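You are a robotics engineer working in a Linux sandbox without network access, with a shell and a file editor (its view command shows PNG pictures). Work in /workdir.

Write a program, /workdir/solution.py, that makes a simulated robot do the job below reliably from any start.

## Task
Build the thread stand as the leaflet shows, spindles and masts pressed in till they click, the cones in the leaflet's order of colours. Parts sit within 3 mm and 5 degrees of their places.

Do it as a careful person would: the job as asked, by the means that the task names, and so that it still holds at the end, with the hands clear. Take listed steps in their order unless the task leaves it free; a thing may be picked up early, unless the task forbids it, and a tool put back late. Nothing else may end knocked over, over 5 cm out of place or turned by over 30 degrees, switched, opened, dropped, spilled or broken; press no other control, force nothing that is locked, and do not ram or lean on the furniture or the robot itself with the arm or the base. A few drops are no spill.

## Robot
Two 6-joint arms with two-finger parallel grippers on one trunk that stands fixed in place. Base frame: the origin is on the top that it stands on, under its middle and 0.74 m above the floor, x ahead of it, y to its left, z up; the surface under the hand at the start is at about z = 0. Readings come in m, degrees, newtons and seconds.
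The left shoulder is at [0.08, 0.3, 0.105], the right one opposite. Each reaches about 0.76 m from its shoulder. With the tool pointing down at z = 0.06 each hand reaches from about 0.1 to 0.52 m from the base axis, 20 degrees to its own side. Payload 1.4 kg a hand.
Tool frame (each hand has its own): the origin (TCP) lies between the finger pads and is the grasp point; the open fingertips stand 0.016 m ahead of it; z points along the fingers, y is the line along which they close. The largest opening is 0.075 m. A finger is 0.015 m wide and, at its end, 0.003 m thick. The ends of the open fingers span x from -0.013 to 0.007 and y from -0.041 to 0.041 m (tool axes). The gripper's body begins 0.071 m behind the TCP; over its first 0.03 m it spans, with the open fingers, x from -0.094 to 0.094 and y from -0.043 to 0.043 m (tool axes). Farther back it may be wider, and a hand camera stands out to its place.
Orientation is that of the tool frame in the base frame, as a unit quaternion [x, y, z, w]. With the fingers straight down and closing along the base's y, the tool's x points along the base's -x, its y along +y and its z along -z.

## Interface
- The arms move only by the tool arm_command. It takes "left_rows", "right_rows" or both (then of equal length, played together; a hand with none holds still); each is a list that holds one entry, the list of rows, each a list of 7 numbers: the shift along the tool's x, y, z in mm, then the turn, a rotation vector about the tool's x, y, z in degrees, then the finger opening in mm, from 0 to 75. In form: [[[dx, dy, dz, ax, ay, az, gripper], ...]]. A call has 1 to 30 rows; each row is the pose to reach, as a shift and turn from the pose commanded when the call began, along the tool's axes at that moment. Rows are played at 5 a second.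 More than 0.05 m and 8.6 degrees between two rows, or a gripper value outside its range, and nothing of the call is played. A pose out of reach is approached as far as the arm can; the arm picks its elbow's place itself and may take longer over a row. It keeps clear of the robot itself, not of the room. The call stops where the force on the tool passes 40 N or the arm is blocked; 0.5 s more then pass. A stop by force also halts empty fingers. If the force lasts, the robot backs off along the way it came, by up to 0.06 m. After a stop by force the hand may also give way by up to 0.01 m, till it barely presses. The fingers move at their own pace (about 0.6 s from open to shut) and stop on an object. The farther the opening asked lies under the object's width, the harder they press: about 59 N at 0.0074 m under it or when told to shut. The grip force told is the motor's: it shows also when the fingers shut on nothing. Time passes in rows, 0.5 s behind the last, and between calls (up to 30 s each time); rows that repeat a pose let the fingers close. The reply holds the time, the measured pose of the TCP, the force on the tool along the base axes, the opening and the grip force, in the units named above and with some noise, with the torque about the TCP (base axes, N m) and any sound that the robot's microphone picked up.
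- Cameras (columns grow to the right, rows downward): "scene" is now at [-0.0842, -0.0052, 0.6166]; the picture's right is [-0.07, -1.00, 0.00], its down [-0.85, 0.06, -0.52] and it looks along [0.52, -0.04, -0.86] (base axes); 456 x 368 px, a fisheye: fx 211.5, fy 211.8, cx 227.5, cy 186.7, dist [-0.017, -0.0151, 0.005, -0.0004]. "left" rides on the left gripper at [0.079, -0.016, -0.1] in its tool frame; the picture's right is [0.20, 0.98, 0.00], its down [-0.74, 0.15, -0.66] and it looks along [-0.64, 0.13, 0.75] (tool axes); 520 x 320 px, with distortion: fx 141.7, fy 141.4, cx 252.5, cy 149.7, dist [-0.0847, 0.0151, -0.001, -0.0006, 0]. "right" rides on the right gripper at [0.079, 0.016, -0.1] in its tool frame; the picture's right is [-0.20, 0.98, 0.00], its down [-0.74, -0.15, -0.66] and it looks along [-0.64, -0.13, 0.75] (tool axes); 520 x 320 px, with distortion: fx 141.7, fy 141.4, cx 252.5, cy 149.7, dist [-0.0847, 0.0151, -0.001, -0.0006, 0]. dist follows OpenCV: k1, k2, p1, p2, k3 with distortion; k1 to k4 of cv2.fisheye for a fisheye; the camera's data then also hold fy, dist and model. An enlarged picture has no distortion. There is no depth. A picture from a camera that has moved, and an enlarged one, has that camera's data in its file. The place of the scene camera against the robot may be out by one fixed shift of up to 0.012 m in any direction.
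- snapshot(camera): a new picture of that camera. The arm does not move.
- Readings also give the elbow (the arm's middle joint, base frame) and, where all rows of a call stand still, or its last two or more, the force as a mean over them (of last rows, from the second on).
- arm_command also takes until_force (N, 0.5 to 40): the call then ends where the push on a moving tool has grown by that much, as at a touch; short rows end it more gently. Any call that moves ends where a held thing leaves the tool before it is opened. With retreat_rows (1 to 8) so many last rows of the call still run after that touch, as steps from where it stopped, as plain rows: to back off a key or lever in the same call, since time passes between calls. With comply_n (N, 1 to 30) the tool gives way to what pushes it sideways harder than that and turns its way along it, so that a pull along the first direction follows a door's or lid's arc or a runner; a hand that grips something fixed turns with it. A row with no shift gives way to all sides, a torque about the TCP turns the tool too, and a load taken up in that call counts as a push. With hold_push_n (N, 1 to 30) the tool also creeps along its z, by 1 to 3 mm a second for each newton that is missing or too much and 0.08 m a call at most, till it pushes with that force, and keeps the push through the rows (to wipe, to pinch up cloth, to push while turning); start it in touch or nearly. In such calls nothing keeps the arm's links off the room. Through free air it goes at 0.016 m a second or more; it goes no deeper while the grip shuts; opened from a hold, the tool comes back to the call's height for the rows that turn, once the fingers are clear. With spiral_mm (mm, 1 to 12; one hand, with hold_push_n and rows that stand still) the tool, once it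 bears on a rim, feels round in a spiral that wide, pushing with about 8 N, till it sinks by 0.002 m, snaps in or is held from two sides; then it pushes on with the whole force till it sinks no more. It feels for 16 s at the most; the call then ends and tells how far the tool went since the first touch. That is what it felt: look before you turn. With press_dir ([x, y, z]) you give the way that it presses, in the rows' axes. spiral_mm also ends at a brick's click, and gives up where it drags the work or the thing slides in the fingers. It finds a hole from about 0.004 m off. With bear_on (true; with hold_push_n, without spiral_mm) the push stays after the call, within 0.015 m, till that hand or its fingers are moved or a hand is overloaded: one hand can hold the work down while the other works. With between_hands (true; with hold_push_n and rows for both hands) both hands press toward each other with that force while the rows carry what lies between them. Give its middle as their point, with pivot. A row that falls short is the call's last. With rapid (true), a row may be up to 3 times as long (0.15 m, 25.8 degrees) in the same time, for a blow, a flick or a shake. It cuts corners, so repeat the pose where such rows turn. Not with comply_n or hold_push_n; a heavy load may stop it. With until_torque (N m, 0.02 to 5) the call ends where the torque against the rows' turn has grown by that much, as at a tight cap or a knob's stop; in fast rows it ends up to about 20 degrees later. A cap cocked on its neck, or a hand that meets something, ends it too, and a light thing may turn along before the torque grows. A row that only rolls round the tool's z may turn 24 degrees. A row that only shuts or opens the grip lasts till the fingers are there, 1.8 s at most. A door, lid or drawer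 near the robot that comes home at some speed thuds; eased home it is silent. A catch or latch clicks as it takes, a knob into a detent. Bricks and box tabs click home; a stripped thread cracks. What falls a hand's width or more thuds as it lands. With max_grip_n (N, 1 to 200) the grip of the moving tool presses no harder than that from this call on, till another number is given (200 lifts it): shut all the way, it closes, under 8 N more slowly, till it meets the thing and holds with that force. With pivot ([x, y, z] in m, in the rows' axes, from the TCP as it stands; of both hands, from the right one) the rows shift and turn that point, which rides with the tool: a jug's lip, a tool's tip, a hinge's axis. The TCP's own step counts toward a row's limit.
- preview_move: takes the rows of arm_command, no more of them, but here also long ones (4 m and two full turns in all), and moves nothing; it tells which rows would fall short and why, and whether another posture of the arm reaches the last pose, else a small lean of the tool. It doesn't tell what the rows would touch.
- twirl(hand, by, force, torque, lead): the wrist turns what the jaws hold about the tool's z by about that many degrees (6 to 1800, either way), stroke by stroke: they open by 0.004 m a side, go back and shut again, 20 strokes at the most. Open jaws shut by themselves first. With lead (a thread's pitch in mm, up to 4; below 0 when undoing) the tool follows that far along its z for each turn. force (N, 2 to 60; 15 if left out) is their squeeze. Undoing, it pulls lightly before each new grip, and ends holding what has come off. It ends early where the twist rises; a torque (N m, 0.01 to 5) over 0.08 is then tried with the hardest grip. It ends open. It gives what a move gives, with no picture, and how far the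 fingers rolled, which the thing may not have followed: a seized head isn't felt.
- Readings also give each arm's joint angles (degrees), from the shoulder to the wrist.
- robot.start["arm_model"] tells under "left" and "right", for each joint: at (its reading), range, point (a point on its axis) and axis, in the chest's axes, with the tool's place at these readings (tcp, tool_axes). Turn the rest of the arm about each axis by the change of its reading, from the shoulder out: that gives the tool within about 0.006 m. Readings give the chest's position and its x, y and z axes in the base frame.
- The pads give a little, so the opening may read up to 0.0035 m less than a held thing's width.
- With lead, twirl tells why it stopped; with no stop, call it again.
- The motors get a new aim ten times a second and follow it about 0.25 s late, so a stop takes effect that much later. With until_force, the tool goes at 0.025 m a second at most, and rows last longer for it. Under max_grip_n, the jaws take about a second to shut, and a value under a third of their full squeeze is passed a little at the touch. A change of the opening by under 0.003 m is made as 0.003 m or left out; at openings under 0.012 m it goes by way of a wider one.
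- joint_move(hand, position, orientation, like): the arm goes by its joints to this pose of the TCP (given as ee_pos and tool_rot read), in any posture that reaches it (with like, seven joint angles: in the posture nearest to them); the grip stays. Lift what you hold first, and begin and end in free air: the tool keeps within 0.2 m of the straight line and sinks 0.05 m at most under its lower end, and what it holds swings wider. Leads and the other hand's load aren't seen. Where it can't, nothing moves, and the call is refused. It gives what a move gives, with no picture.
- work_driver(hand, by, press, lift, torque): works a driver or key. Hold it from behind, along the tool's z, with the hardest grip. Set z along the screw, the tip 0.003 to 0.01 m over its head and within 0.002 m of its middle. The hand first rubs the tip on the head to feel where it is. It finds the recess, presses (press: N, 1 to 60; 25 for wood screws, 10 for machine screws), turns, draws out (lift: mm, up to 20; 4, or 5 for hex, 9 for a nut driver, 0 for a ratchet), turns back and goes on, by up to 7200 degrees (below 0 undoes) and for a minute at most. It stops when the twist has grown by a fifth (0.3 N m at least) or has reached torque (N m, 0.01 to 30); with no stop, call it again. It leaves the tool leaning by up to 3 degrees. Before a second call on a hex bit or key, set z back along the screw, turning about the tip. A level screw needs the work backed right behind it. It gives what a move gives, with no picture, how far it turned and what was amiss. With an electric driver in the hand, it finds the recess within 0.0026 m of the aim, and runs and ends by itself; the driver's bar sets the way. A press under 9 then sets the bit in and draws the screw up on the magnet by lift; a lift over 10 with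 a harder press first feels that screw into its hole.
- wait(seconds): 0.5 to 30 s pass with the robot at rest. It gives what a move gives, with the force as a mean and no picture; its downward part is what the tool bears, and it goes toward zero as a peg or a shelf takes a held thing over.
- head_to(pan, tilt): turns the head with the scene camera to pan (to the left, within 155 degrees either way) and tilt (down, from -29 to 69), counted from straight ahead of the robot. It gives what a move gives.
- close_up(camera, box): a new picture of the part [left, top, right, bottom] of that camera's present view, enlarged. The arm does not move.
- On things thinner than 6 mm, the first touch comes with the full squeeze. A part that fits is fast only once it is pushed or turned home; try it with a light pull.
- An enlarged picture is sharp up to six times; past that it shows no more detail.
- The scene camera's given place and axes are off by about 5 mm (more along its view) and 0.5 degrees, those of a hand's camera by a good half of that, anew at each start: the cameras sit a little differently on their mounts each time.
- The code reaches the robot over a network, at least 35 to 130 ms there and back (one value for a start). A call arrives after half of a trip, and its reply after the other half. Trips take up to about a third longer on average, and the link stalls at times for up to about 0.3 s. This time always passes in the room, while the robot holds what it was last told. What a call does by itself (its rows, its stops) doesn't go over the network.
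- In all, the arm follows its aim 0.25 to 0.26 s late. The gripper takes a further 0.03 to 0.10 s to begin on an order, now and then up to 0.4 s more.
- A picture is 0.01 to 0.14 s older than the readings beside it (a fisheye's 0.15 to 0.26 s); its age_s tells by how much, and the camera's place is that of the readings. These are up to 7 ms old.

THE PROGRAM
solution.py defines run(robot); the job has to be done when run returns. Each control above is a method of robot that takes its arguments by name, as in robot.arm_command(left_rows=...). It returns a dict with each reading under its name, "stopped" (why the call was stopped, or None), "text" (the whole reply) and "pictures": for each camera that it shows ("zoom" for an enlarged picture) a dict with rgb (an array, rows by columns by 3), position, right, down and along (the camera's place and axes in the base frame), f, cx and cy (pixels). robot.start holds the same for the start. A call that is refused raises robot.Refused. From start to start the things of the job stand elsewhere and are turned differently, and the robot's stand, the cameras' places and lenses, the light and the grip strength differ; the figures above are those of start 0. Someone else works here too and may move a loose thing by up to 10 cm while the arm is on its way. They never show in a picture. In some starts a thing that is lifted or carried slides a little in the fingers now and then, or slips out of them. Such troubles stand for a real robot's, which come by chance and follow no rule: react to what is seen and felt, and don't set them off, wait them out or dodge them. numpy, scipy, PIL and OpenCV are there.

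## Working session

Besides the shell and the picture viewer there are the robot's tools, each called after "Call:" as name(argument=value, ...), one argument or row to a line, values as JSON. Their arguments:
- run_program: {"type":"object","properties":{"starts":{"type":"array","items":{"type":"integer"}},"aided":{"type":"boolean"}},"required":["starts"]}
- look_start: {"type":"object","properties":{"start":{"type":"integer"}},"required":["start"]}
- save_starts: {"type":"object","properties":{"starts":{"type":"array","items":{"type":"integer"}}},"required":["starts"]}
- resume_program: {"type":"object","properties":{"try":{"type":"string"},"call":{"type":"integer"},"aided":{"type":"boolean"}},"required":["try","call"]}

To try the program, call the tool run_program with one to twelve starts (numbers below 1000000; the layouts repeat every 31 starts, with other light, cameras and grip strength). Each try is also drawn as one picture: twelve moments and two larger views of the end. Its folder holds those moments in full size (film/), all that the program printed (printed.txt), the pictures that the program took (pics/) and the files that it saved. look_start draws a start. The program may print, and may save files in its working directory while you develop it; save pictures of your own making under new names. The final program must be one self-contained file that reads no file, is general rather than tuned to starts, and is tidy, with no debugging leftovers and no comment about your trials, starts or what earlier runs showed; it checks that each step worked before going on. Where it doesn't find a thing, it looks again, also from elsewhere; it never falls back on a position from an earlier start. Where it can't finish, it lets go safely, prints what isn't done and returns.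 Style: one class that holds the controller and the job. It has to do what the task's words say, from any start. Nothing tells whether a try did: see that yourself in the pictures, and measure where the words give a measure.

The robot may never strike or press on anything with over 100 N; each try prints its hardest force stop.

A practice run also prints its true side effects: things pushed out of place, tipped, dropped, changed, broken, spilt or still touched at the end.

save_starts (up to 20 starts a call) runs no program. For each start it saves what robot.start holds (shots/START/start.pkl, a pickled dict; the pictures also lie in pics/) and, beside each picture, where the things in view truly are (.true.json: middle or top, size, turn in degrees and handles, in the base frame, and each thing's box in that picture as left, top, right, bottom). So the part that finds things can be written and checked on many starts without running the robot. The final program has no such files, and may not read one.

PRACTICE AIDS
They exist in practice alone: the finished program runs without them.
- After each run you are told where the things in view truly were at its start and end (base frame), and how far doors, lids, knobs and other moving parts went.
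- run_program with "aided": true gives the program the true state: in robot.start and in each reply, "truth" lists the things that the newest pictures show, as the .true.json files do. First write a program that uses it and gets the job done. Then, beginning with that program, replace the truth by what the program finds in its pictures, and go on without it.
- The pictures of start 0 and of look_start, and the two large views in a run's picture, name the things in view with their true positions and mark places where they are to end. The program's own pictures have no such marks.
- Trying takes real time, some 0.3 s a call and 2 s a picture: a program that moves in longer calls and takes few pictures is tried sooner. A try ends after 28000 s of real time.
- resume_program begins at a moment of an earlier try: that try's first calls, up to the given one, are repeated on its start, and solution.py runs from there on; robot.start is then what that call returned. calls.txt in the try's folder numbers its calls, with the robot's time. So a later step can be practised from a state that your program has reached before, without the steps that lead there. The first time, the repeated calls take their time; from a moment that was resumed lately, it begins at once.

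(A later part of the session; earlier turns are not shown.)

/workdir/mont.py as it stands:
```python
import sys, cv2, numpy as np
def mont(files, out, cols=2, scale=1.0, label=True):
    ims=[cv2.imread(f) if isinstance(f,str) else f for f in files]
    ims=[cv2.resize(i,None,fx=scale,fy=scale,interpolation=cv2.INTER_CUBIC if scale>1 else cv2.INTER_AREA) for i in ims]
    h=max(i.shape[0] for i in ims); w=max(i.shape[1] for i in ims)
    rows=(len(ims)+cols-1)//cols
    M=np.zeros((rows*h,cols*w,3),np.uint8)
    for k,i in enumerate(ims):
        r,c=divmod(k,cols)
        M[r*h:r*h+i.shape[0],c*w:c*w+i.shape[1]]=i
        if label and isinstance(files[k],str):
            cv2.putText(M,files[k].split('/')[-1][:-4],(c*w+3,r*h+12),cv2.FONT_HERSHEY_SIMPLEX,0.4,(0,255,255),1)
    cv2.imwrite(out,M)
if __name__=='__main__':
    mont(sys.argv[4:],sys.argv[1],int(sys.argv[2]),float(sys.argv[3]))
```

View /workdir/view/a.png

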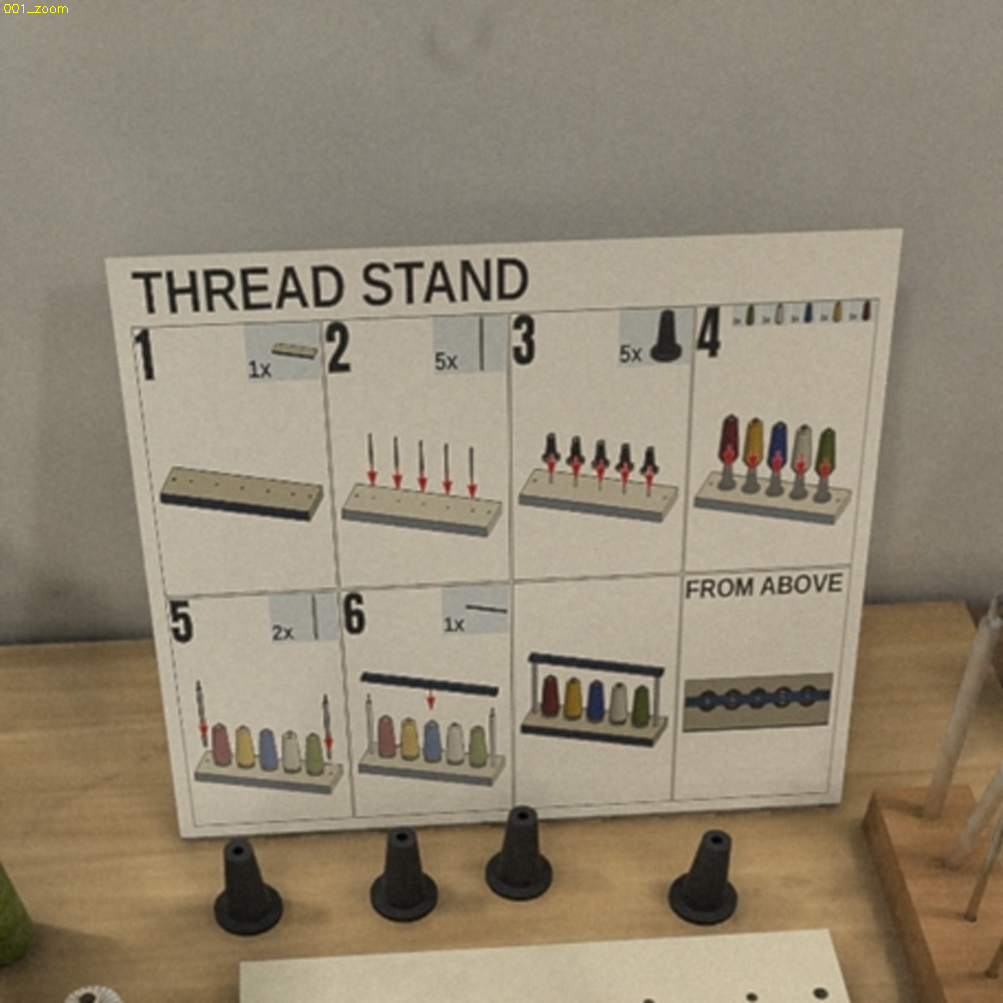

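View /workdir/view/b.png

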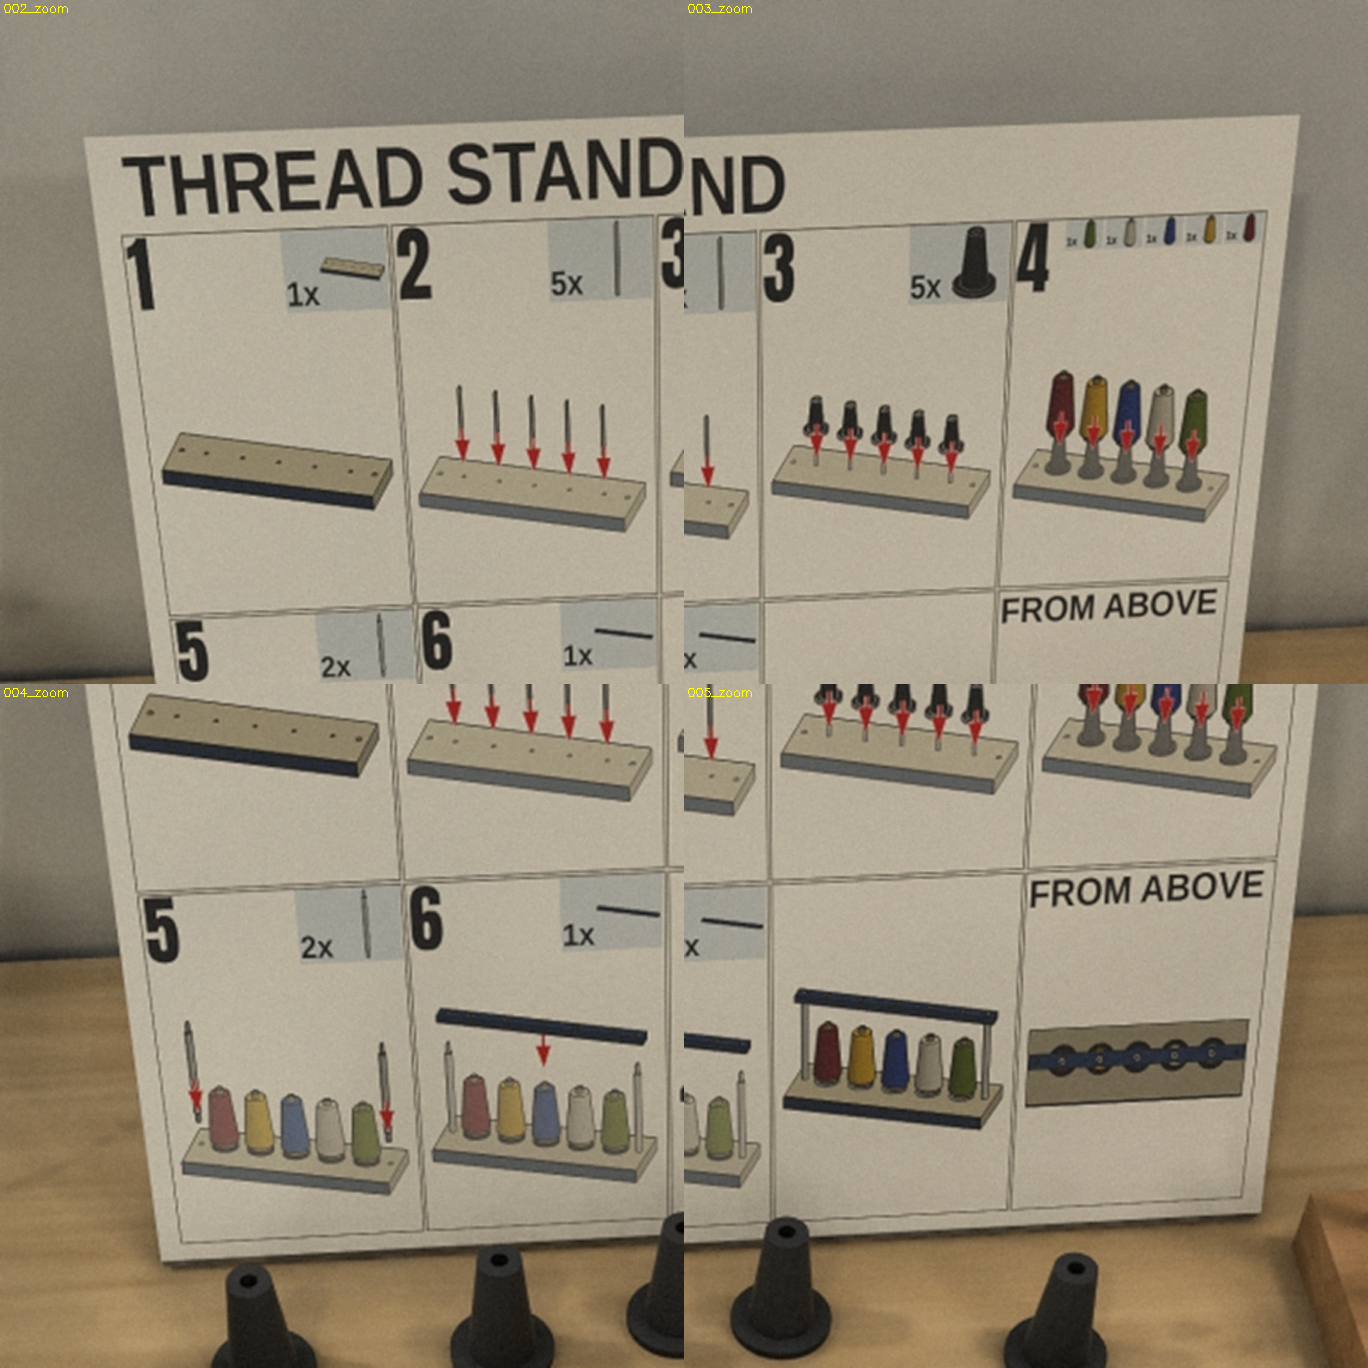

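View /workdir/view/c.png

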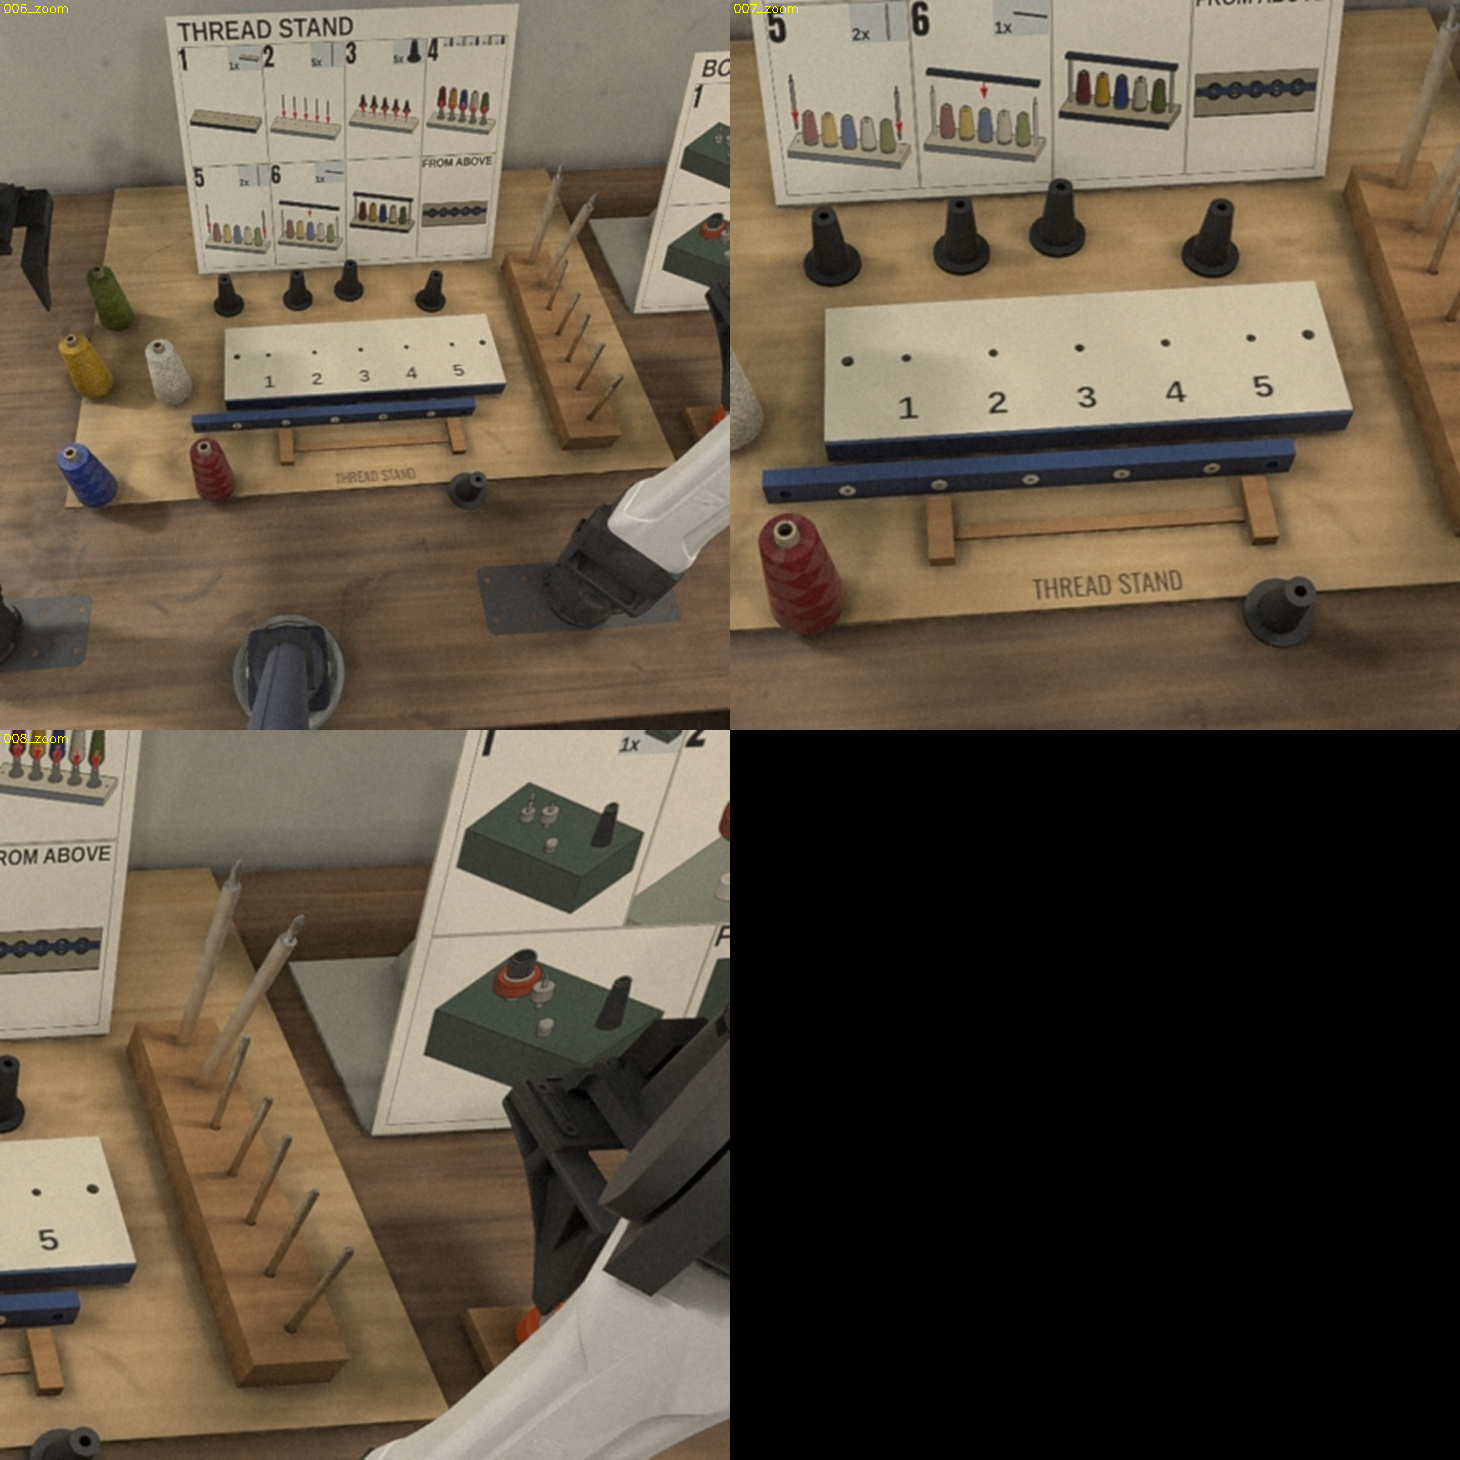

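```bash
cd /workdir; cat > t.py <<'EOF'
import json,glob,pickle,sys
for s in range(0,31):
    try: st=pickle.load(open(f'shots/{s}/start.pkl','rb'))
    except: continue
    seen=[]
    for c in ['scene','left','right']:
        for t in json.load(open(f'shots/{s}/pics/000_{c}.true.json'))['things']:
            t.pop('box',None)
            if t not in seen: seen.append(t)
    print('==',s,st['left_ee_pos'],st['right_ee_pos'],st['head pan, tilt'],st['chest position'], st['pictures']['scene']['position'])
    for n in ['stand base','guide bar','cone holder','machine cone','spindle','mast']:
        L=[t for t in seen if t['name']==n]
        if L: print('  ',n,L[0]['size'],' | '.join(f"{t['centre']} y{t['yaw']:.0f} t{t['tilt']}" if n in('stand base','guide bar') else f"{t['centre']}"+(f" t{t['tilt']}" if t['tilt'] else '') for t in L))
    o=[t for t in seen if t['name'] not in ['stand base','guide bar','cone holder','machine cone','spindle','mast']]
    if o: print(o)
EOF
python3 t.py; python3 mont.py view/a.png 4 1 $(for s in 0 1 2 3 4 6 7 8 9 10 11 12 13 14 15 16; do echo shots/$s/pics/000_scene.png; done)
```

```text
== 0 [0.3977, 0.2947, 0.1196] [0.2118, -0.5097, 0.1188] [-4.0, 58.8] [-0.0, 0.0002, 0.1051] [-0.0842 -0.0052  0.6166]
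   stand base [0.34, 0.113, 0.024] [0.362, -0.108, 0.018] y-90 t0
   guide bar [0.336, 0.022, 0.012] [0.285, -0.067, 0.017] y-90 t90
   cone holder [0.042, 0.042, 0.05] [0.479, 0.06, 0.031] | [0.483, -0.034, 0.031] | [0.177, -0.208, 0.028] t10 | [0.496, -0.106, 0.031] | [0.468, -0.217, 0.031]
   machine cone [0.046, 0.044, 0.095] [0.205, 0.073, 0.054] | [0.354, 0.225, 0.054] | [0.208, 0.205, 0.054] | [0.338, 0.127, 0.054] | [0.461, 0.208, 0.054]
   spindle [0.006, 0.006, 0.101] [0.248, -0.359, 0.071] | [0.29, -0.356, 0.071] t4 | [0.332, -0.355, 0.07] t5
   mast [0.011, 0.011, 0.168] [0.452, -0.362, 0.104] t6
== 1 [0.3962, 0.2947, 0.1122] [0.2274, -0.5047, 0.1191] [-10.0, 48.8] [-0.0002, -0.0001, 0.105] [-0.073  -0.0155  0.6311]
   stand base [0.34, 0.113, 0.024] [0.359, -0.103, 0.018] y-90 t0
   guide bar [0.336, 0.022, 0.012] [0.245, -0.103, 0.024] y-90 t0
   cone holder [0.042, 0.042, 0.05] [0.178, -0.055, 0.029] t13 | [0.522, 0.152, 0.031] | [0.48, -0.103, 0.031] | [0.53, -0.423, 0.031] | [0.365, -0.429, 0.031]
   machine cone [0.046, 0.044, 0.095] [0.461, -0.018, 0.054] | [0.463, 0.229, 0.054] | [0.121, 0.082, 0.019] t95 | [0.233, 0.231, 0.054] | [0.38, 0.176, 0.054]
   spindle [0.006, 0.006, 0.101] [0.244, -0.353, 0.071] | [0.286, -0.353, 0.071] | [0.328, -0.353, 0.071]
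   mast [0.011, 0.011, 0.168] [0.454, -0.353, 0.104]
== 2 [0.3969, 0.2949, 0.1131] [0.2043, -0.5132, 0.1212] [9.6, 68.8] [0.0, -0.0001, 0.1051] [-0.0993  0.0103  0.6047]
   stand base [0.34, 0.113, 0.024] [0.35, -0.106, 0.018] y-90 t0
   guide bar [0.336, 0.022, 0.012] [0.203, -0.078, 0.017] y112 t5
   cone holder [0.042, 0.042, 0.05] [0.468, 0.103, 0.031] | [0.474, 0.038, 0.031] | [0.471, -0.105, 0.031] | [0.47, -0.032, 0.031] | [0.414, -0.446, 0.031]
   machine cone [0.046, 0.044, 0.095] [0.477, 0.202, 0.054] | [0.235, 0.21, 0.054] | [0.197, 0.133, 0.054] | [0.314, 0.124, 0.054] | [0.381, 0.189, 0.054]
   spindle [0.006, 0.006, 0.101] [0.236, -0.357, 0.071] | [0.278, -0.357, 0.071] | [0.32, -0.356, 0.071] | [0.362, -0.356, 0.071]
== 3 [0.395, 0.2982, 0.1131] [0.2279, -0.5038, 0.1182] [14.5, 40.1] [-0.0, 0.0001, 0.1051] [-0.0663  0.0243  0.6451]
   stand base [0.34, 0.113, 0.024] [0.358, -0.1, 0.018] y-90 t0
   guide bar [0.336, 0.022, 0.012] [0.262, -0.101, 0.024] y-86 t0
   cone holder [0.042, 0.042, 0.05] [0.483, 0.105, 0.031] | [0.174, 0.003, 0.029] t11 | [0.47, -0.137, 0.031] | [0.478, -0.271, 0.031] | [0.452, -0.436, 0.031]
   machine cone [0.046, 0.044, 0.095] [0.314, 0.125, 0.054] | [0.269, 0.212, 0.054] | [0.118, 0.137, 0.019] t95 | [0.476, 0.233, 0.054] | [0.341, 0.194, 0.054]
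   spindle [0.006, 0.006, 0.101] [0.244, -0.35, 0.071] | [0.286, -0.35, 0.071] | [0.328, -0.35, 0.071] | [0.37, -0.35, 0.071]
== 4 [0.3977, 0.2954, 0.1155] [0.219, -0.511, 0.118] [16.0, 56.5] [0.0, 0.0001, 0.105] [-0.084   0.0217  0.6197]
   stand base [0.34, 0.113, 0.024] [0.358, -0.1, 0.018] y-90 t0
   guide bar [0.336, 0.022, 0.012] [0.177, -0.17, 0.006] y90 t0
   cone holder [0.042, 0.042, 0.05] [0.458, 0.062, 0.031] | [0.48, -0.027, 0.031] | [0.459, -0.239, 0.031] | [0.457, -0.115, 0.031]
   machine cone [0.046, 0.044, 0.095] [0.476, 0.233, 0.054] | [0.295, 0.212, 0.054] | [0.114, 0.092, 0.019] t95 | [0.218, 0.208, 0.054] | [0.385, 0.247, 0.054]
   spindle [0.006, 0.006, 0.101] [0.244, -0.35, 0.071] | [0.286, -0.35, 0.071] | [0.328, -0.35, 0.071] | [0.37, -0.35, 0.071] | [0.412, -0.35, 0.071]
== 6 [0.3985, 0.2949, 0.1149] [0.2048, -0.5102, 0.1207] [19.2, 58.3] [-0.0, -0.0, 0.105] [-0.0875  0.0253  0.6174]
   stand base [0.34, 0.113, 0.024] [0.358, -0.1, 0.018] y-90 t0
   guide bar [0.336, 0.022, 0.012] [0.185, -0.121, 0.012] y-76 t6
   cone holder [0.042, 0.042, 0.05] [0.483, 0.213, 0.031] | [0.461, -0.037, 0.031] | [0.467, -0.175, 0.031] | [0.574, -0.41, 0.031] | [0.479, -0.271, 0.031]
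   machine cone [0.046, 0.044, 0.095] [0.494, 0.088, 0.054] | [0.255, 0.33, 0.019] t95 | [0.295, 0.159, 0.054] | [0.113, 0.088, 0.019] t95 | [0.41, 0.149, 0.054]
   spindle [0.006, 0.006, 0.101] [0.244, -0.35, 0.071] | [0.286, -0.35, 0.071] | [0.328, -0.35, 0.071] | [0.37, -0.35, 0.071]
== 7 [0.3971, 0.295, 0.1086] [0.2138, -0.5109, 0.1208] [-17.3, 67.4] [-0.0002, 0.0001, 0.1052] [-0.0993 -0.0189  0.6061]
   stand base [0.34, 0.113, 0.024] [0.358, -0.1, 0.018] y-90 t0
   guide bar [0.336, 0.022, 0.012] [0.245, -0.1, 0.024] y-90 t0
   cone holder [0.042, 0.042, 0.05] [0.48, 0.046, 0.031] | [0.472, -0.076, 0.031] | [0.481, 0.197, 0.031] | [0.462, -0.183, 0.031] | [0.48, -0.246, 0.031]
   machine cone [0.046, 0.044, 0.095] [0.291, 0.128, 0.054] | [0.113, 0.152, 0.019] t95 | [0.48, 0.12, 0.054] | [0.397, 0.205, 0.054] | [0.313, 0.222, 0.054]
   spindle [0.006, 0.006, 0.101] [0.244, -0.35, 0.071] | [0.286, -0.35, 0.071] | [0.328, -0.35, 0.071]
   mast [0.011, 0.011, 0.168] [0.454, -0.35, 0.104]
== 8 [0.398, 0.2953, 0.1101] [0.2148, -0.5046, 0.1201] [-5.4, 64.8] [0.0001, 0.0001, 0.105] [-0.0928 -0.0064  0.6091]
   stand base [0.34, 0.113, 0.024] [0.345, -0.103, 0.018] y-89 t0
   guide bar [0.336, 0.022, 0.012] [0.231, -0.105, 0.024] y-89 t0
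   cone holder [0.042, 0.042, 0.05] [0.485, -0.164, 0.031] | [0.455, -0.07, 0.031] | [0.439, 0.23, 0.031] | [0.17, -0.242, 0.029] t15 | [0.476, -0.268, 0.031]
   machine cone [0.046, 0.044, 0.095] [0.42, 0.14, 0.054] | [0.311, 0.325, 0.019] t95 | [0.237, 0.13, 0.054] | [0.324, 0.15, 0.054] | [0.193, 0.218, 0.054]
   spindle [0.006, 0.006, 0.101] [0.235, -0.355, 0.071] | [0.277, -0.355, 0.071] | [0.319, -0.354, 0.071]
   mast [0.011, 0.011, 0.168] [0.445, -0.351, 0.104]
== 9 [0.3934, 0.2947, 0.1265] [0.1943, -0.5198, 0.1215] [1.0, 37.1] [0.0001, 0.0, 0.105] [-0.0607  0.0017  0.6503]
   stand base [0.34, 0.113, 0.024] [0.351, -0.117, 0.018] y-88 t0
   guide bar [0.336, 0.022, 0.012] [0.248, -0.148, 0.024] y-92 t0
   cone holder [0.042, 0.042, 0.05] [0.447, 0.029, 0.031] | [0.47, -0.04, 0.031] | [0.473, -0.113, 0.031] | [0.476, -0.186, 0.031] | [0.587, -0.407, 0.031]
   machine cone [0.046, 0.044, 0.095] [0.432, 0.215, 0.054] | [0.181, 0.083, 0.054] | [0.445, 0.127, 0.054] | [0.21, 0.299, 0.019] t95 | [0.356, 0.195, 0.054]
   spindle [0.006, 0.006, 0.101] [0.246, -0.372, 0.071] | [0.288, -0.37, 0.071] | [0.33, -0.368, 0.071] | [0.372, -0.367, 0.071]
== 10 [0.3961, 0.2949, 0.1123] [0.2166, -0.5063, 0.1178] [-2.6, 40.5] [-0.0001, -0.0001, 0.1049] [-0.0637 -0.0044  0.6444]
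   stand base [0.34, 0.113, 0.024] [0.358, -0.1, 0.018] y-90 t0
   guide bar [0.336, 0.022, 0.012] [0.245, -0.1, 0.024] y-90 t0
   cone holder [0.042, 0.042, 0.05] [0.48, 0.046, 0.031] | [0.47, -0.216, 0.031] | [0.478, -0.066, 0.031] | [0.445, -0.416, 0.031] | [0.57, -0.373, 0.031]
   machine cone [0.046, 0.044, 0.095] [0.128, 0.161, 0.019] t95 | [0.423, 0.222, 0.054] | [0.226, 0.132, 0.054] | [0.335, 0.135, 0.054] | [0.501, 0.166, 0.054]
   spindle [0.006, 0.006, 0.101] [0.244, -0.35, 0.071] | [0.286, -0.35, 0.071] | [0.328, -0.35, 0.071] | [0.37, -0.35, 0.071]
== 11 [0.3971, 0.2952, 0.1175] [0.3982, -0.295, 0.1192] [15.1, 68.8] [0.0001, -0.0001, 0.105] [-0.1006  0.016   0.6047]
   stand base [0.34, 0.113, 0.024] [0.339, 0.1, 0.018] y-87 t0
   guide bar [0.336, 0.022, 0.012] [0.161, 0.088, 0.017] y-118 t4
   cone holder [0.042, 0.042, 0.05] [0.454, 0.251, 0.031] | [0.464, 0.192, 0.031] | [0.442, 0.046, 0.031] | [0.446, -0.026, 0.031] | [0.551, -0.217, 0.031]
   machine cone [0.046, 0.044, 0.095] [0.385, 0.337, 0.054] | [0.319, 0.334, 0.054] | [0.195, 0.359, 0.054] | [0.46, 0.393, 0.054] | [0.34, 0.442, 0.054]
   spindle [0.006, 0.006, 0.101] [0.32, -0.151, 0.071] | [0.362, -0.15, 0.071] | [0.404, -0.148, 0.071]
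   mast [0.011, 0.011, 0.168] [0.446, -0.146, 0.104]
== 12 [0.398, 0.2949, 0.1161] [0.1954, -0.5274, 0.1217] [-29.7, 52.7] [-0.0, -0.0002, 0.105] [-0.0872 -0.0415  0.6251]
   stand base [0.34, 0.113, 0.024] [0.358, -0.15, 0.018] y-90 t0
   guide bar [0.336, 0.022, 0.012] [0.185, -0.099, 0.011] y96 t10
   cone holder [0.042, 0.042, 0.05] [0.485, 0.034, 0.031] | [0.48, -0.077, 0.031] | [0.467, -0.153, 0.031] | [0.578, -0.406, 0.031] | [0.464, -0.317, 0.031]
   machine cone [0.046, 0.044, 0.095] [0.263, 0.173, 0.054] | [0.35, 0.198, 0.054] | [0.255, 0.085, 0.054] | [0.413, 0.12, 0.054] | [0.492, 0.16, 0.054]
   spindle [0.006, 0.006, 0.101] [0.244, -0.4, 0.071] | [0.286, -0.4, 0.071]
   mast [0.011, 0.011, 0.168] [0.454, -0.4, 0.104] | [0.496, -0.4, 0.104]
== 13 [0.3964, 0.2949, 0.1129] [0.2166, -0.5116, 0.1182] [-12.0, 66.2] [0.0001, 0.0001, 0.1051] [-0.096  -0.0136  0.6075]
   stand base [0.34, 0.113, 0.024] [0.351, -0.106, 0.018] y-89 t0
   guide bar [0.336, 0.022, 0.012] [0.237, -0.108, 0.024] y-89 t0
   cone holder [0.042, 0.042, 0.05] [0.471, 0.041, 0.031] | [0.279, 0.143, 0.031] | [0.491, -0.03, 0.031] | [0.462, -0.113, 0.031] | [0.386, -0.432, 0.031]
   machine cone [0.046, 0.044, 0.095] [0.351, 0.312, 0.019] t95 | [0.233, 0.214, 0.054] | [0.185, 0.067, 0.054] | [0.475, 0.176, 0.054] | [0.347, 0.116, 0.054]
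   spindle [0.006, 0.006, 0.101] [0.239, -0.358, 0.071] | [0.281, -0.357, 0.071] | [0.323, -0.357, 0.071] | [0.365, -0.356, 0.071]
== 14 [0.3979, 0.2954, 0.1128] [0.228, -0.6076, 0.1251] [-22.8, 44.8] [-0.0, -0.0001, 0.105] [-0.0748 -0.0358  0.6373]
   stand base [0.34, 0.113, 0.024] [0.339, -0.106, 0.018] y-88 t0
   guide bar [0.336, 0.022, 0.012] [0.223, -0.122, 0.024] y-90 t0
   cone holder [0.042, 0.042, 0.05] [0.481, 0.166, 0.031] | [0.26, 0.212, 0.031] | [0.44, 0.048, 0.031] | [0.508, -0.435, 0.031] | [0.401, -0.424, 0.031]
   machine cone [0.046, 0.044, 0.095] [0.47, -0.104, 0.054] | [0.084, 0.102, 0.019] t95 | [0.191, 0.228, 0.054] | [0.274, 0.123, 0.054] | [0.34, 0.313, 0.019] t95
   spindle [0.006, 0.006, 0.101] [0.232, -0.359, 0.071] | [0.274, -0.358, 0.071] | [0.316, -0.357, 0.071] | [0.358, -0.356, 0.071]
== 15 [0.3964, 0.2947, 0.1124] [0.2097, -0.5142, 0.1191] [0.2, 66.5] [0.0001, -0.0, 0.1051] [-9.500e-02  2.000e-04  6.072e-01]
   stand base [0.34, 0.113, 0.024] [0.349, -0.11, 0.018] y-92 t0
   guide bar [0.336, 0.022, 0.012] [0.236, -0.106, 0.024] y-92 t0
   cone holder [0.042, 0.042, 0.05] [0.476, 0.031, 0.031] | [0.473, -0.042, 0.031] | [0.471, -0.254, 0.031] | [0.443, -0.105, 0.031] | [0.358, -0.451, 0.031]
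   machine cone [0.046, 0.044, 0.095] [0.45, 0.215, 0.054] | [0.279, 0.312, 0.019] t95 | [0.207, 0.201, 0.054] | [0.364, 0.104, 0.054] | [0.485, 0.102, 0.054]
   spindle [0.006, 0.006, 0.101] [0.225, -0.355, 0.071] | [0.267, -0.357, 0.071] | [0.309, -0.359, 0.071] | [0.351, -0.36, 0.071]
== 16 [0.3966, 0.2943, 0.1122] [0.2094, -0.5131, 0.1189] [-2.6, 66.9] [0.0001, 0.0001, 0.105] [-0.0956 -0.0029  0.6067]
   stand base [0.34, 0.113, 0.024] [0.344, -0.114, 0.018] y-91 t0
   guide bar [0.336, 0.022, 0.012] [0.23, -0.113, 0.024] y-91 t0
   cone holder [0.042, 0.042, 0.05] [0.433, 0.249, 0.029] t12 | [0.466, -0.042, 0.031] | [0.465, -0.115, 0.031] | [0.458, -0.232, 0.031] | [0.556, -0.375, 0.031]
   machine cone [0.046, 0.044, 0.095] [0.189, 0.202, 0.054] | [0.342, 0.303, 0.019] t95 | [0.109, 0.105, 0.019] t95 | [0.321, 0.132, 0.054] | [0.471, 0.138, 0.054]
   spindle [0.006, 0.006, 0.101] [0.227, -0.363, 0.071] | [0.269, -0.364, 0.071] | [0.311, -0.364, 0.071] | [0.353, -0.364, 0.071]
== 17 [0.3971, 0.2949, 0.1084] [0.2261, -0.5005, 0.1188] [-29.9, 54.3] [-0.0001, 0.0, 0.1049] [-0.0891 -0.0409  0.6229]
   stand base [0.34, 0.113, 0.024] [0.358, -0.1, 0.018] y-90 t0
   guide bar [0.336, 0.022, 0.012] [0.2, -0.125, 0.017] y74 t4
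   cone holder [0.042, 0.042, 0.05] [0.328, 0.117, 0.031] | [0.449, -0.022, 0.031] | [0.476, 0.057, 0.031] | [0.48, -0.173, 0.031] | [0.302, -0.445, 0.031]
   machine cone [0.046, 0.044, 0.095] [0.462, 0.139, 0.054] | [0.282, 0.228, 0.054] | [0.113, 0.093, 0.019] t95 | [0.47, 0.242, 0.054] | [0.385, 0.238, 0.054]
   spindle [0.006, 0.006, 0.101] [0.244, -0.35, 0.071] | [0.286, -0.35, 0.071] | [0.328, -0.35, 0.071]
   mast [0.011, 0.011, 0.168] [0.446, -0.345, 0.104] t7
== 18 [0.3961, 0.2952, 0.1126] [0.2168, -0.5088, 0.1169] [8.2, 62.1] [-0.0001, -0.0001, 0.105] [-0.0892  0.0102  0.6125]
   stand base [0.34, 0.113, 0.024] [0.358, -0.1, 0.018] y-90 t0
   guide bar [0.336, 0.022, 0.012] [0.245, -0.1, 0.024] y-90 t0
   cone holder [0.042, 0.042, 0.05] [0.448, 0.139, 0.031] | [0.48, -0.027, 0.031] | [0.48, -0.1, 0.031] | [0.498, -0.418, 0.031] | [0.478, -0.188, 0.031]
   machine cone [0.046, 0.044, 0.095] [0.529, 0.148, 0.054] | [0.119, 0.161, 0.019] t95 | [0.45, 0.056, 0.054] | [0.351, 0.226, 0.054] | [0.12, 0.115, 0.019] t95
   spindle [0.006, 0.006, 0.101] [0.244, -0.35, 0.071] | [0.286, -0.35, 0.071] | [0.328, -0.35, 0.071] | [0.37, -0.35, 0.071]
== 19 [0.3968, 0.2951, 0.1136] [0.1752, -0.5345, 0.1191] [7.4, 65.6] [0.0001, 0.0, 0.1049] [-0.0941  0.0085  0.6082]
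   stand base [0.34, 0.113, 0.024] [0.352, -0.138, 0.018] y-92 t0
   guide bar [0.336, 0.022, 0.012] [0.192, -0.155, 0.012] y-86 t0
   cone holder [0.042, 0.042, 0.05] [0.477, 0.004, 0.031] | [0.481, 0.079, 0.031] | [0.48, -0.077, 0.031] | [0.448, -0.165, 0.031] | [0.449, -0.293, 0.031]
   machine cone [0.046, 0.044, 0.095] [0.414, 0.095, 0.054] | [0.273, 0.105, 0.054] | [0.469, 0.166, 0.054] | [0.198, 0.096, 0.054] | [0.158, 0.258, 0.019] t95
   spindle [0.006, 0.006, 0.101] [0.231, -0.385, 0.071] | [0.273, -0.386, 0.071] | [0.315, -0.387, 0.071] | [0.399, -0.39, 0.071]
```

View /workdir/view/a.png

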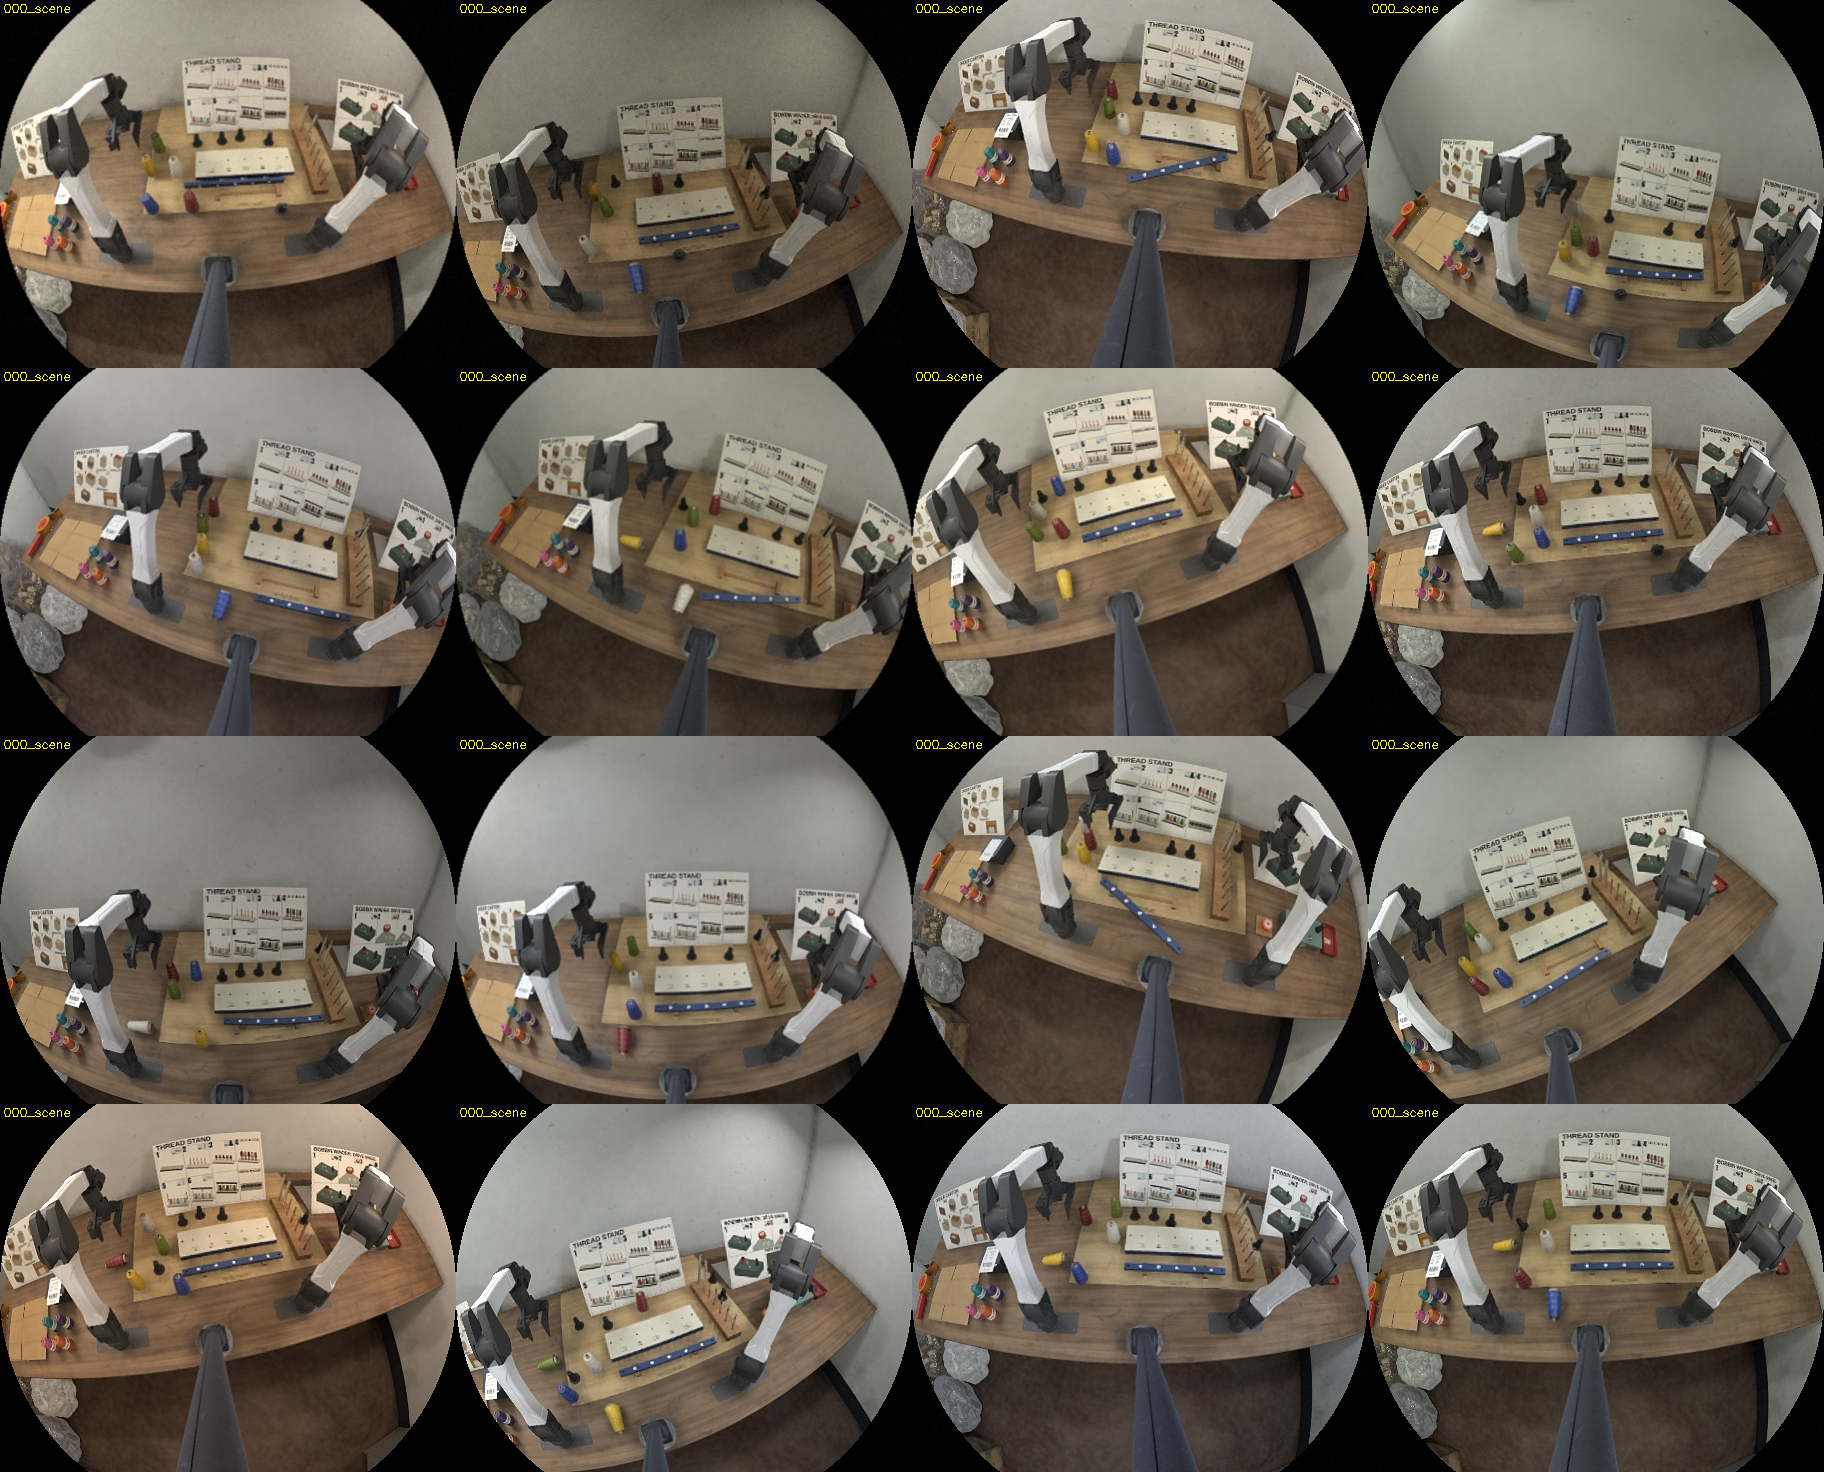

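```bash
cd /workdir; cat > solution.py <<'EOF'
import numpy as np, pickle, time, os
from scipy.spatial.transform import Rotation as Rot
def run(robot):
    print(os.getcwd(), os.listdir('.'))
    def show(tag,r,t0):
        print('##',tag,'real %.2f cpu %.2f'%(time.time()-t0,time.process_time()), list(r.get('pictures',{}).keys()))
        print(r['text'])
    t0=time.time(); r=robot.head_to(pan=-10,tilt=55); show('head',r,t0)
    t0=time.time(); r=robot.arm_command(right_rows=[[[0,0,-20*i,0,0,0,75] for i in range(1,6)]]); show('up',r,t0)
    t0=time.time(); r=robot.wait(seconds=1); show('wait',r,t0)
    t0=time.time(); r=robot.joint_move(hand='right',position=[0.36,-0.12,0.2],orientation=[0,1,0,0]); show('joint',r,t0)
    t0=time.time(); r=robot.snapshot(camera='right'); show('snap',r,t0)
    t0=time.time(); r=robot.snapshot(camera='scene'); show('snap',r,t0)
    t0=time.time(); r=robot.close_up(camera='scene',box=[180,50,300,170]); show('cu',r,t0)
    t0=time.time(); r=robot.close_up(camera='right',box=[150,0,370,220]); show('cu',r,t0)
    t0=time.time(); r=robot.close_up(camera='right',box=[220,40,300,120]); show('cu',r,t0)
    t0=time.time(); r=robot.preview_move(right_rows=[[[0,300,0,0,0,0,75]]]); show('prev',r,t0); print(r)
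    for k in range(6):
        t0=time.time(); r=robot.arm_command(right_rows=[[[1,0,0,0,0,0,75]]]); print(r['clock'],r['right_ee_pos'],r['right_tool_rot'],r['right_force'],time.time()-t0, list(r.get('pictures',{}).keys()))
    for k in range(10):
        t0=time.time(); r=robot.arm_command(right_rows=[[[0,1,0,0,0,0,75]]]); print(r['clock'],r['right_ee_pos'],r['right_tool_rot'],r['right_force'],time.time()-t0)
    for k in range(10):
        t0=time.time(); r=robot.arm_command(right_rows=[[[0,-1,0,0,0,0,75]]]); print(r['clock'],r['right_ee_pos'],r['right_tool_rot'],r['right_force'],time.time()-t0)
    for k in range(10):
        t0=time.time(); r=robot.arm_command(right_rows=[[[0,0,1,0,0,0,75]]]); print(r['clock'],r['right_ee_pos'],r['right_tool_rot'],r['right_force'],time.time()-t0)
    t0=time.time(); r=robot.arm_command(right_rows=[[[0,0,0,0,0,0,0]]]); show('close',r,t0)
    t0=time.time(); r=robot.snapshot(camera='right'); show('snap',r,t0)
    t0=time.time(); r=robot.close_up(camera='right',box=[150,100,370,320]); show('cu',r,t0)
    t0=time.time(); r=robot.joint_move(hand='left',position=[0.3,0.12,0.25],orientation=(Rot.from_euler('z',-90,degrees=True)*Rot.from_euler('y',-40,degrees=True)*Rot.from_quat([0,1,0,0])).as_quat().tolist()); show('joint',r,t0)
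    t0=time.time(); r=robot.snapshot(camera='left'); show('snap',r,t0)
    t0=time.time(); r=robot.snapshot(camera='scene'); show('snap',r,t0)
    t0=time.time(); r=robot.close_up(camera='scene',box=[70,50,230,210]); show('cu',r,t0)
EOF
```

```text
(no output)
```

Call:
run_program(
  starts=[10],
)

```text
start 10: the program crashed; ended at 5 s after 4 calls; force stops 0; side effects: none; picture: runs/003_start10/film.png
truly, at the start (base frame, m): stand base middle [0.358, -0.1, 0.018], turned -90.0 degrees; cone holder middle [0.48, 0.046, 0.031], turned 0.0 degrees; machine cone middle [0.128, 0.161, 0.019], turned 90.0 degrees; cone holder middle [0.47, -0.216, 0.031], turned 34.0 degrees; machine cone middle [0.423, 0.222, 0.054], turned -117.0 degrees; cone holder middle [0.478, -0.066, 0.031], turned -17.0 degrees; machine cone middle [0.226, 0.132, 0.054], turned 166.0 degrees; cone holder middle [0.445, -0.416, 0.031], turned 179.0 degrees; machine cone middle [0.335, 0.135, 0.054], turned 150.0 degrees; cone holder middle [0.57, -0.373, 0.031], turned 95.0 degrees; machine cone middle [0.501, 0.166, 0.054], turned -113.0 degrees; guide bar middle [0.245, -0.1, 0.024], turned -90.0 degrees; spindle middle [0.244, -0.35, 0.071], turned 0.0 degrees; spindle middle [0.286, -0.35, 0.071], turned 0.0 degrees; spindle middle [0.328, -0.35, 0.071], turned 0.0 degrees; spindle middle [0.37, -0.35, 0.071], turned 0.0 degrees
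truly, at the end (base frame, m): stand base middle [0.358, -0.1, 0.018], turned -90.0 degrees; cone holder middle [0.48, 0.046, 0.031], turned 0.0 degrees; machine cone middle [0.128, 0.161, 0.019], turned 90.0 degrees; cone holder middle [0.47, -0.216, 0.031], turned 34.0 degrees; machine cone middle [0.423, 0.222, 0.054], turned -117.0 degrees; cone holder middle [0.478, -0.066, 0.031], turned -17.0 degrees; machine cone middle [0.226, 0.132, 0.054], turned 166.0 degrees; cone holder middle [0.445, -0.416, 0.031], turned 179.0 degrees; machine cone middle [0.335, 0.135, 0.054], turned 150.0 degrees; cone holder middle [0.57, -0.373, 0.031], turned 95.0 degrees; machine cone middle [0.501, 0.166, 0.054], turned -113.0 degrees; guide bar middle [0.245, -0.1, 0.024], turned -90.0 degrees; spindle middle [0.244, -0.35, 0.071], turned 0.0 degrees; spindle middle [0.286, -0.35, 0.071], turned 0.0 degrees; spindle middle [0.328, -0.35, 0.071], turned 0.0 degrees; mast middle [0.452, -0.344, 0.104], turned 0.0 degrees
.2947, 0.1123]
left_tool_rot: [-0.001, 1.0, -0.004, -0.01]
left_force: [-0.4, 0.1, 0.2]
left_moment: [0.02, 0.01, -0.04]
left_gripper_width: 0.0751
left_grip_force: 0.1
left_joint angles: [0.6, 25.2, 0.0, 76.8, 79.1, 89.5, 0.6]
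left_elbow: [0.1931, 0.299, 0.344]
right_ee_pos: [0.2164, -0.5052, 0.1767]
right_tool_rot: [0.001, 1.0, 0.001, 0.001]
right_force: [-1.3, 1.6, -0.7]
right_moment: [0.0, 0.0, -0.01]
right_gripper_width: 0.0751
right_grip_force: 0.2
right_joint angles: [-45.8, 4.2, 0.0, 88.4, 87.4, 89.8, -45.7]
right_elbow: [0.088, -0.3279, 0.368]
right hand out of reach, approached as far as the arm can: row 4 (row 4: joint 4 at its end (1 is at the shoulder); short by 0.021 m and 0.0 degrees)
right joints allow a turn about the tool's z of: [170.0, -70.0]
chest position: [-0.0001, -0.0001, 0.1049]
chest axes: [[1.0, 0.0, 0.0], [0.0, 1.0, 0.0], [0.0, 0.0, 1.0]]
head pan, tilt: [-10.0, 55.0]
## wait real 0.63 cpu 0.26 []
clock: 4.3
left_ee_pos: [0.3961, 0.2948, 0.1123]
left_tool_rot: [-0.001, 1.0, -0.004, -0.01]
left_force: [-0.3, -1.0, 0.4]
left_mean force: [0.0, -0.04, -0.08]
left_moment: [0.01, -0.03, 0.03]
left_gripper_width: 0.0751
left_grip_force: 0.0
left_joint angles: [0.6, 25.2, 0.0, 76.8, 79.1, 89.5, 0.6]
left_elbow: [0.1931, 0.299, 0.344]
right_ee_pos: [0.2164, -0.5052, 0.1767]
right_tool_rot: [0.001, 1.0, 0.001, 0.001]
right_force: [-1.0, 1.6, -0.6]
right_mean force: [-0.83, 1.04, -1.05]
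right_moment: [0.0, -0.01, -0.03]
right_gripper_width: 0.0751
right_grip_force: 0.2
right_joint angles: [-45.8, 4.2, 0.0, 88.4, 87.4, 89.8, -45.7]
right_elbow: [0.088, -0.3279, 0.368]
chest position: [-0.0001, -0.0001, 0.1049]
chest axes: [[1.0, 0.0, 0.0], [0.0, 1.0, 0.0], [0.0, 0.0, 1.0]]
head pan, tilt: [-10.0, 55.0]
Traceback (most recent call last):
  File "solution.py", line 11, in run
    t0=time.time(); r=robot.joint_move(hand='right',position=[0.36,-0.12,0.2],orientation=[0,1,0,0]); show('joint',r,t0)
                      ~~~~~~~~~~~~~~~~^^^^^^^^^^^^^^^^^^^^^^^^^^^^^^^^^^^^^^^^^^^^^^^^^^^^^^^^^^^^^^
Refused: it found no way there; nothing moved
```

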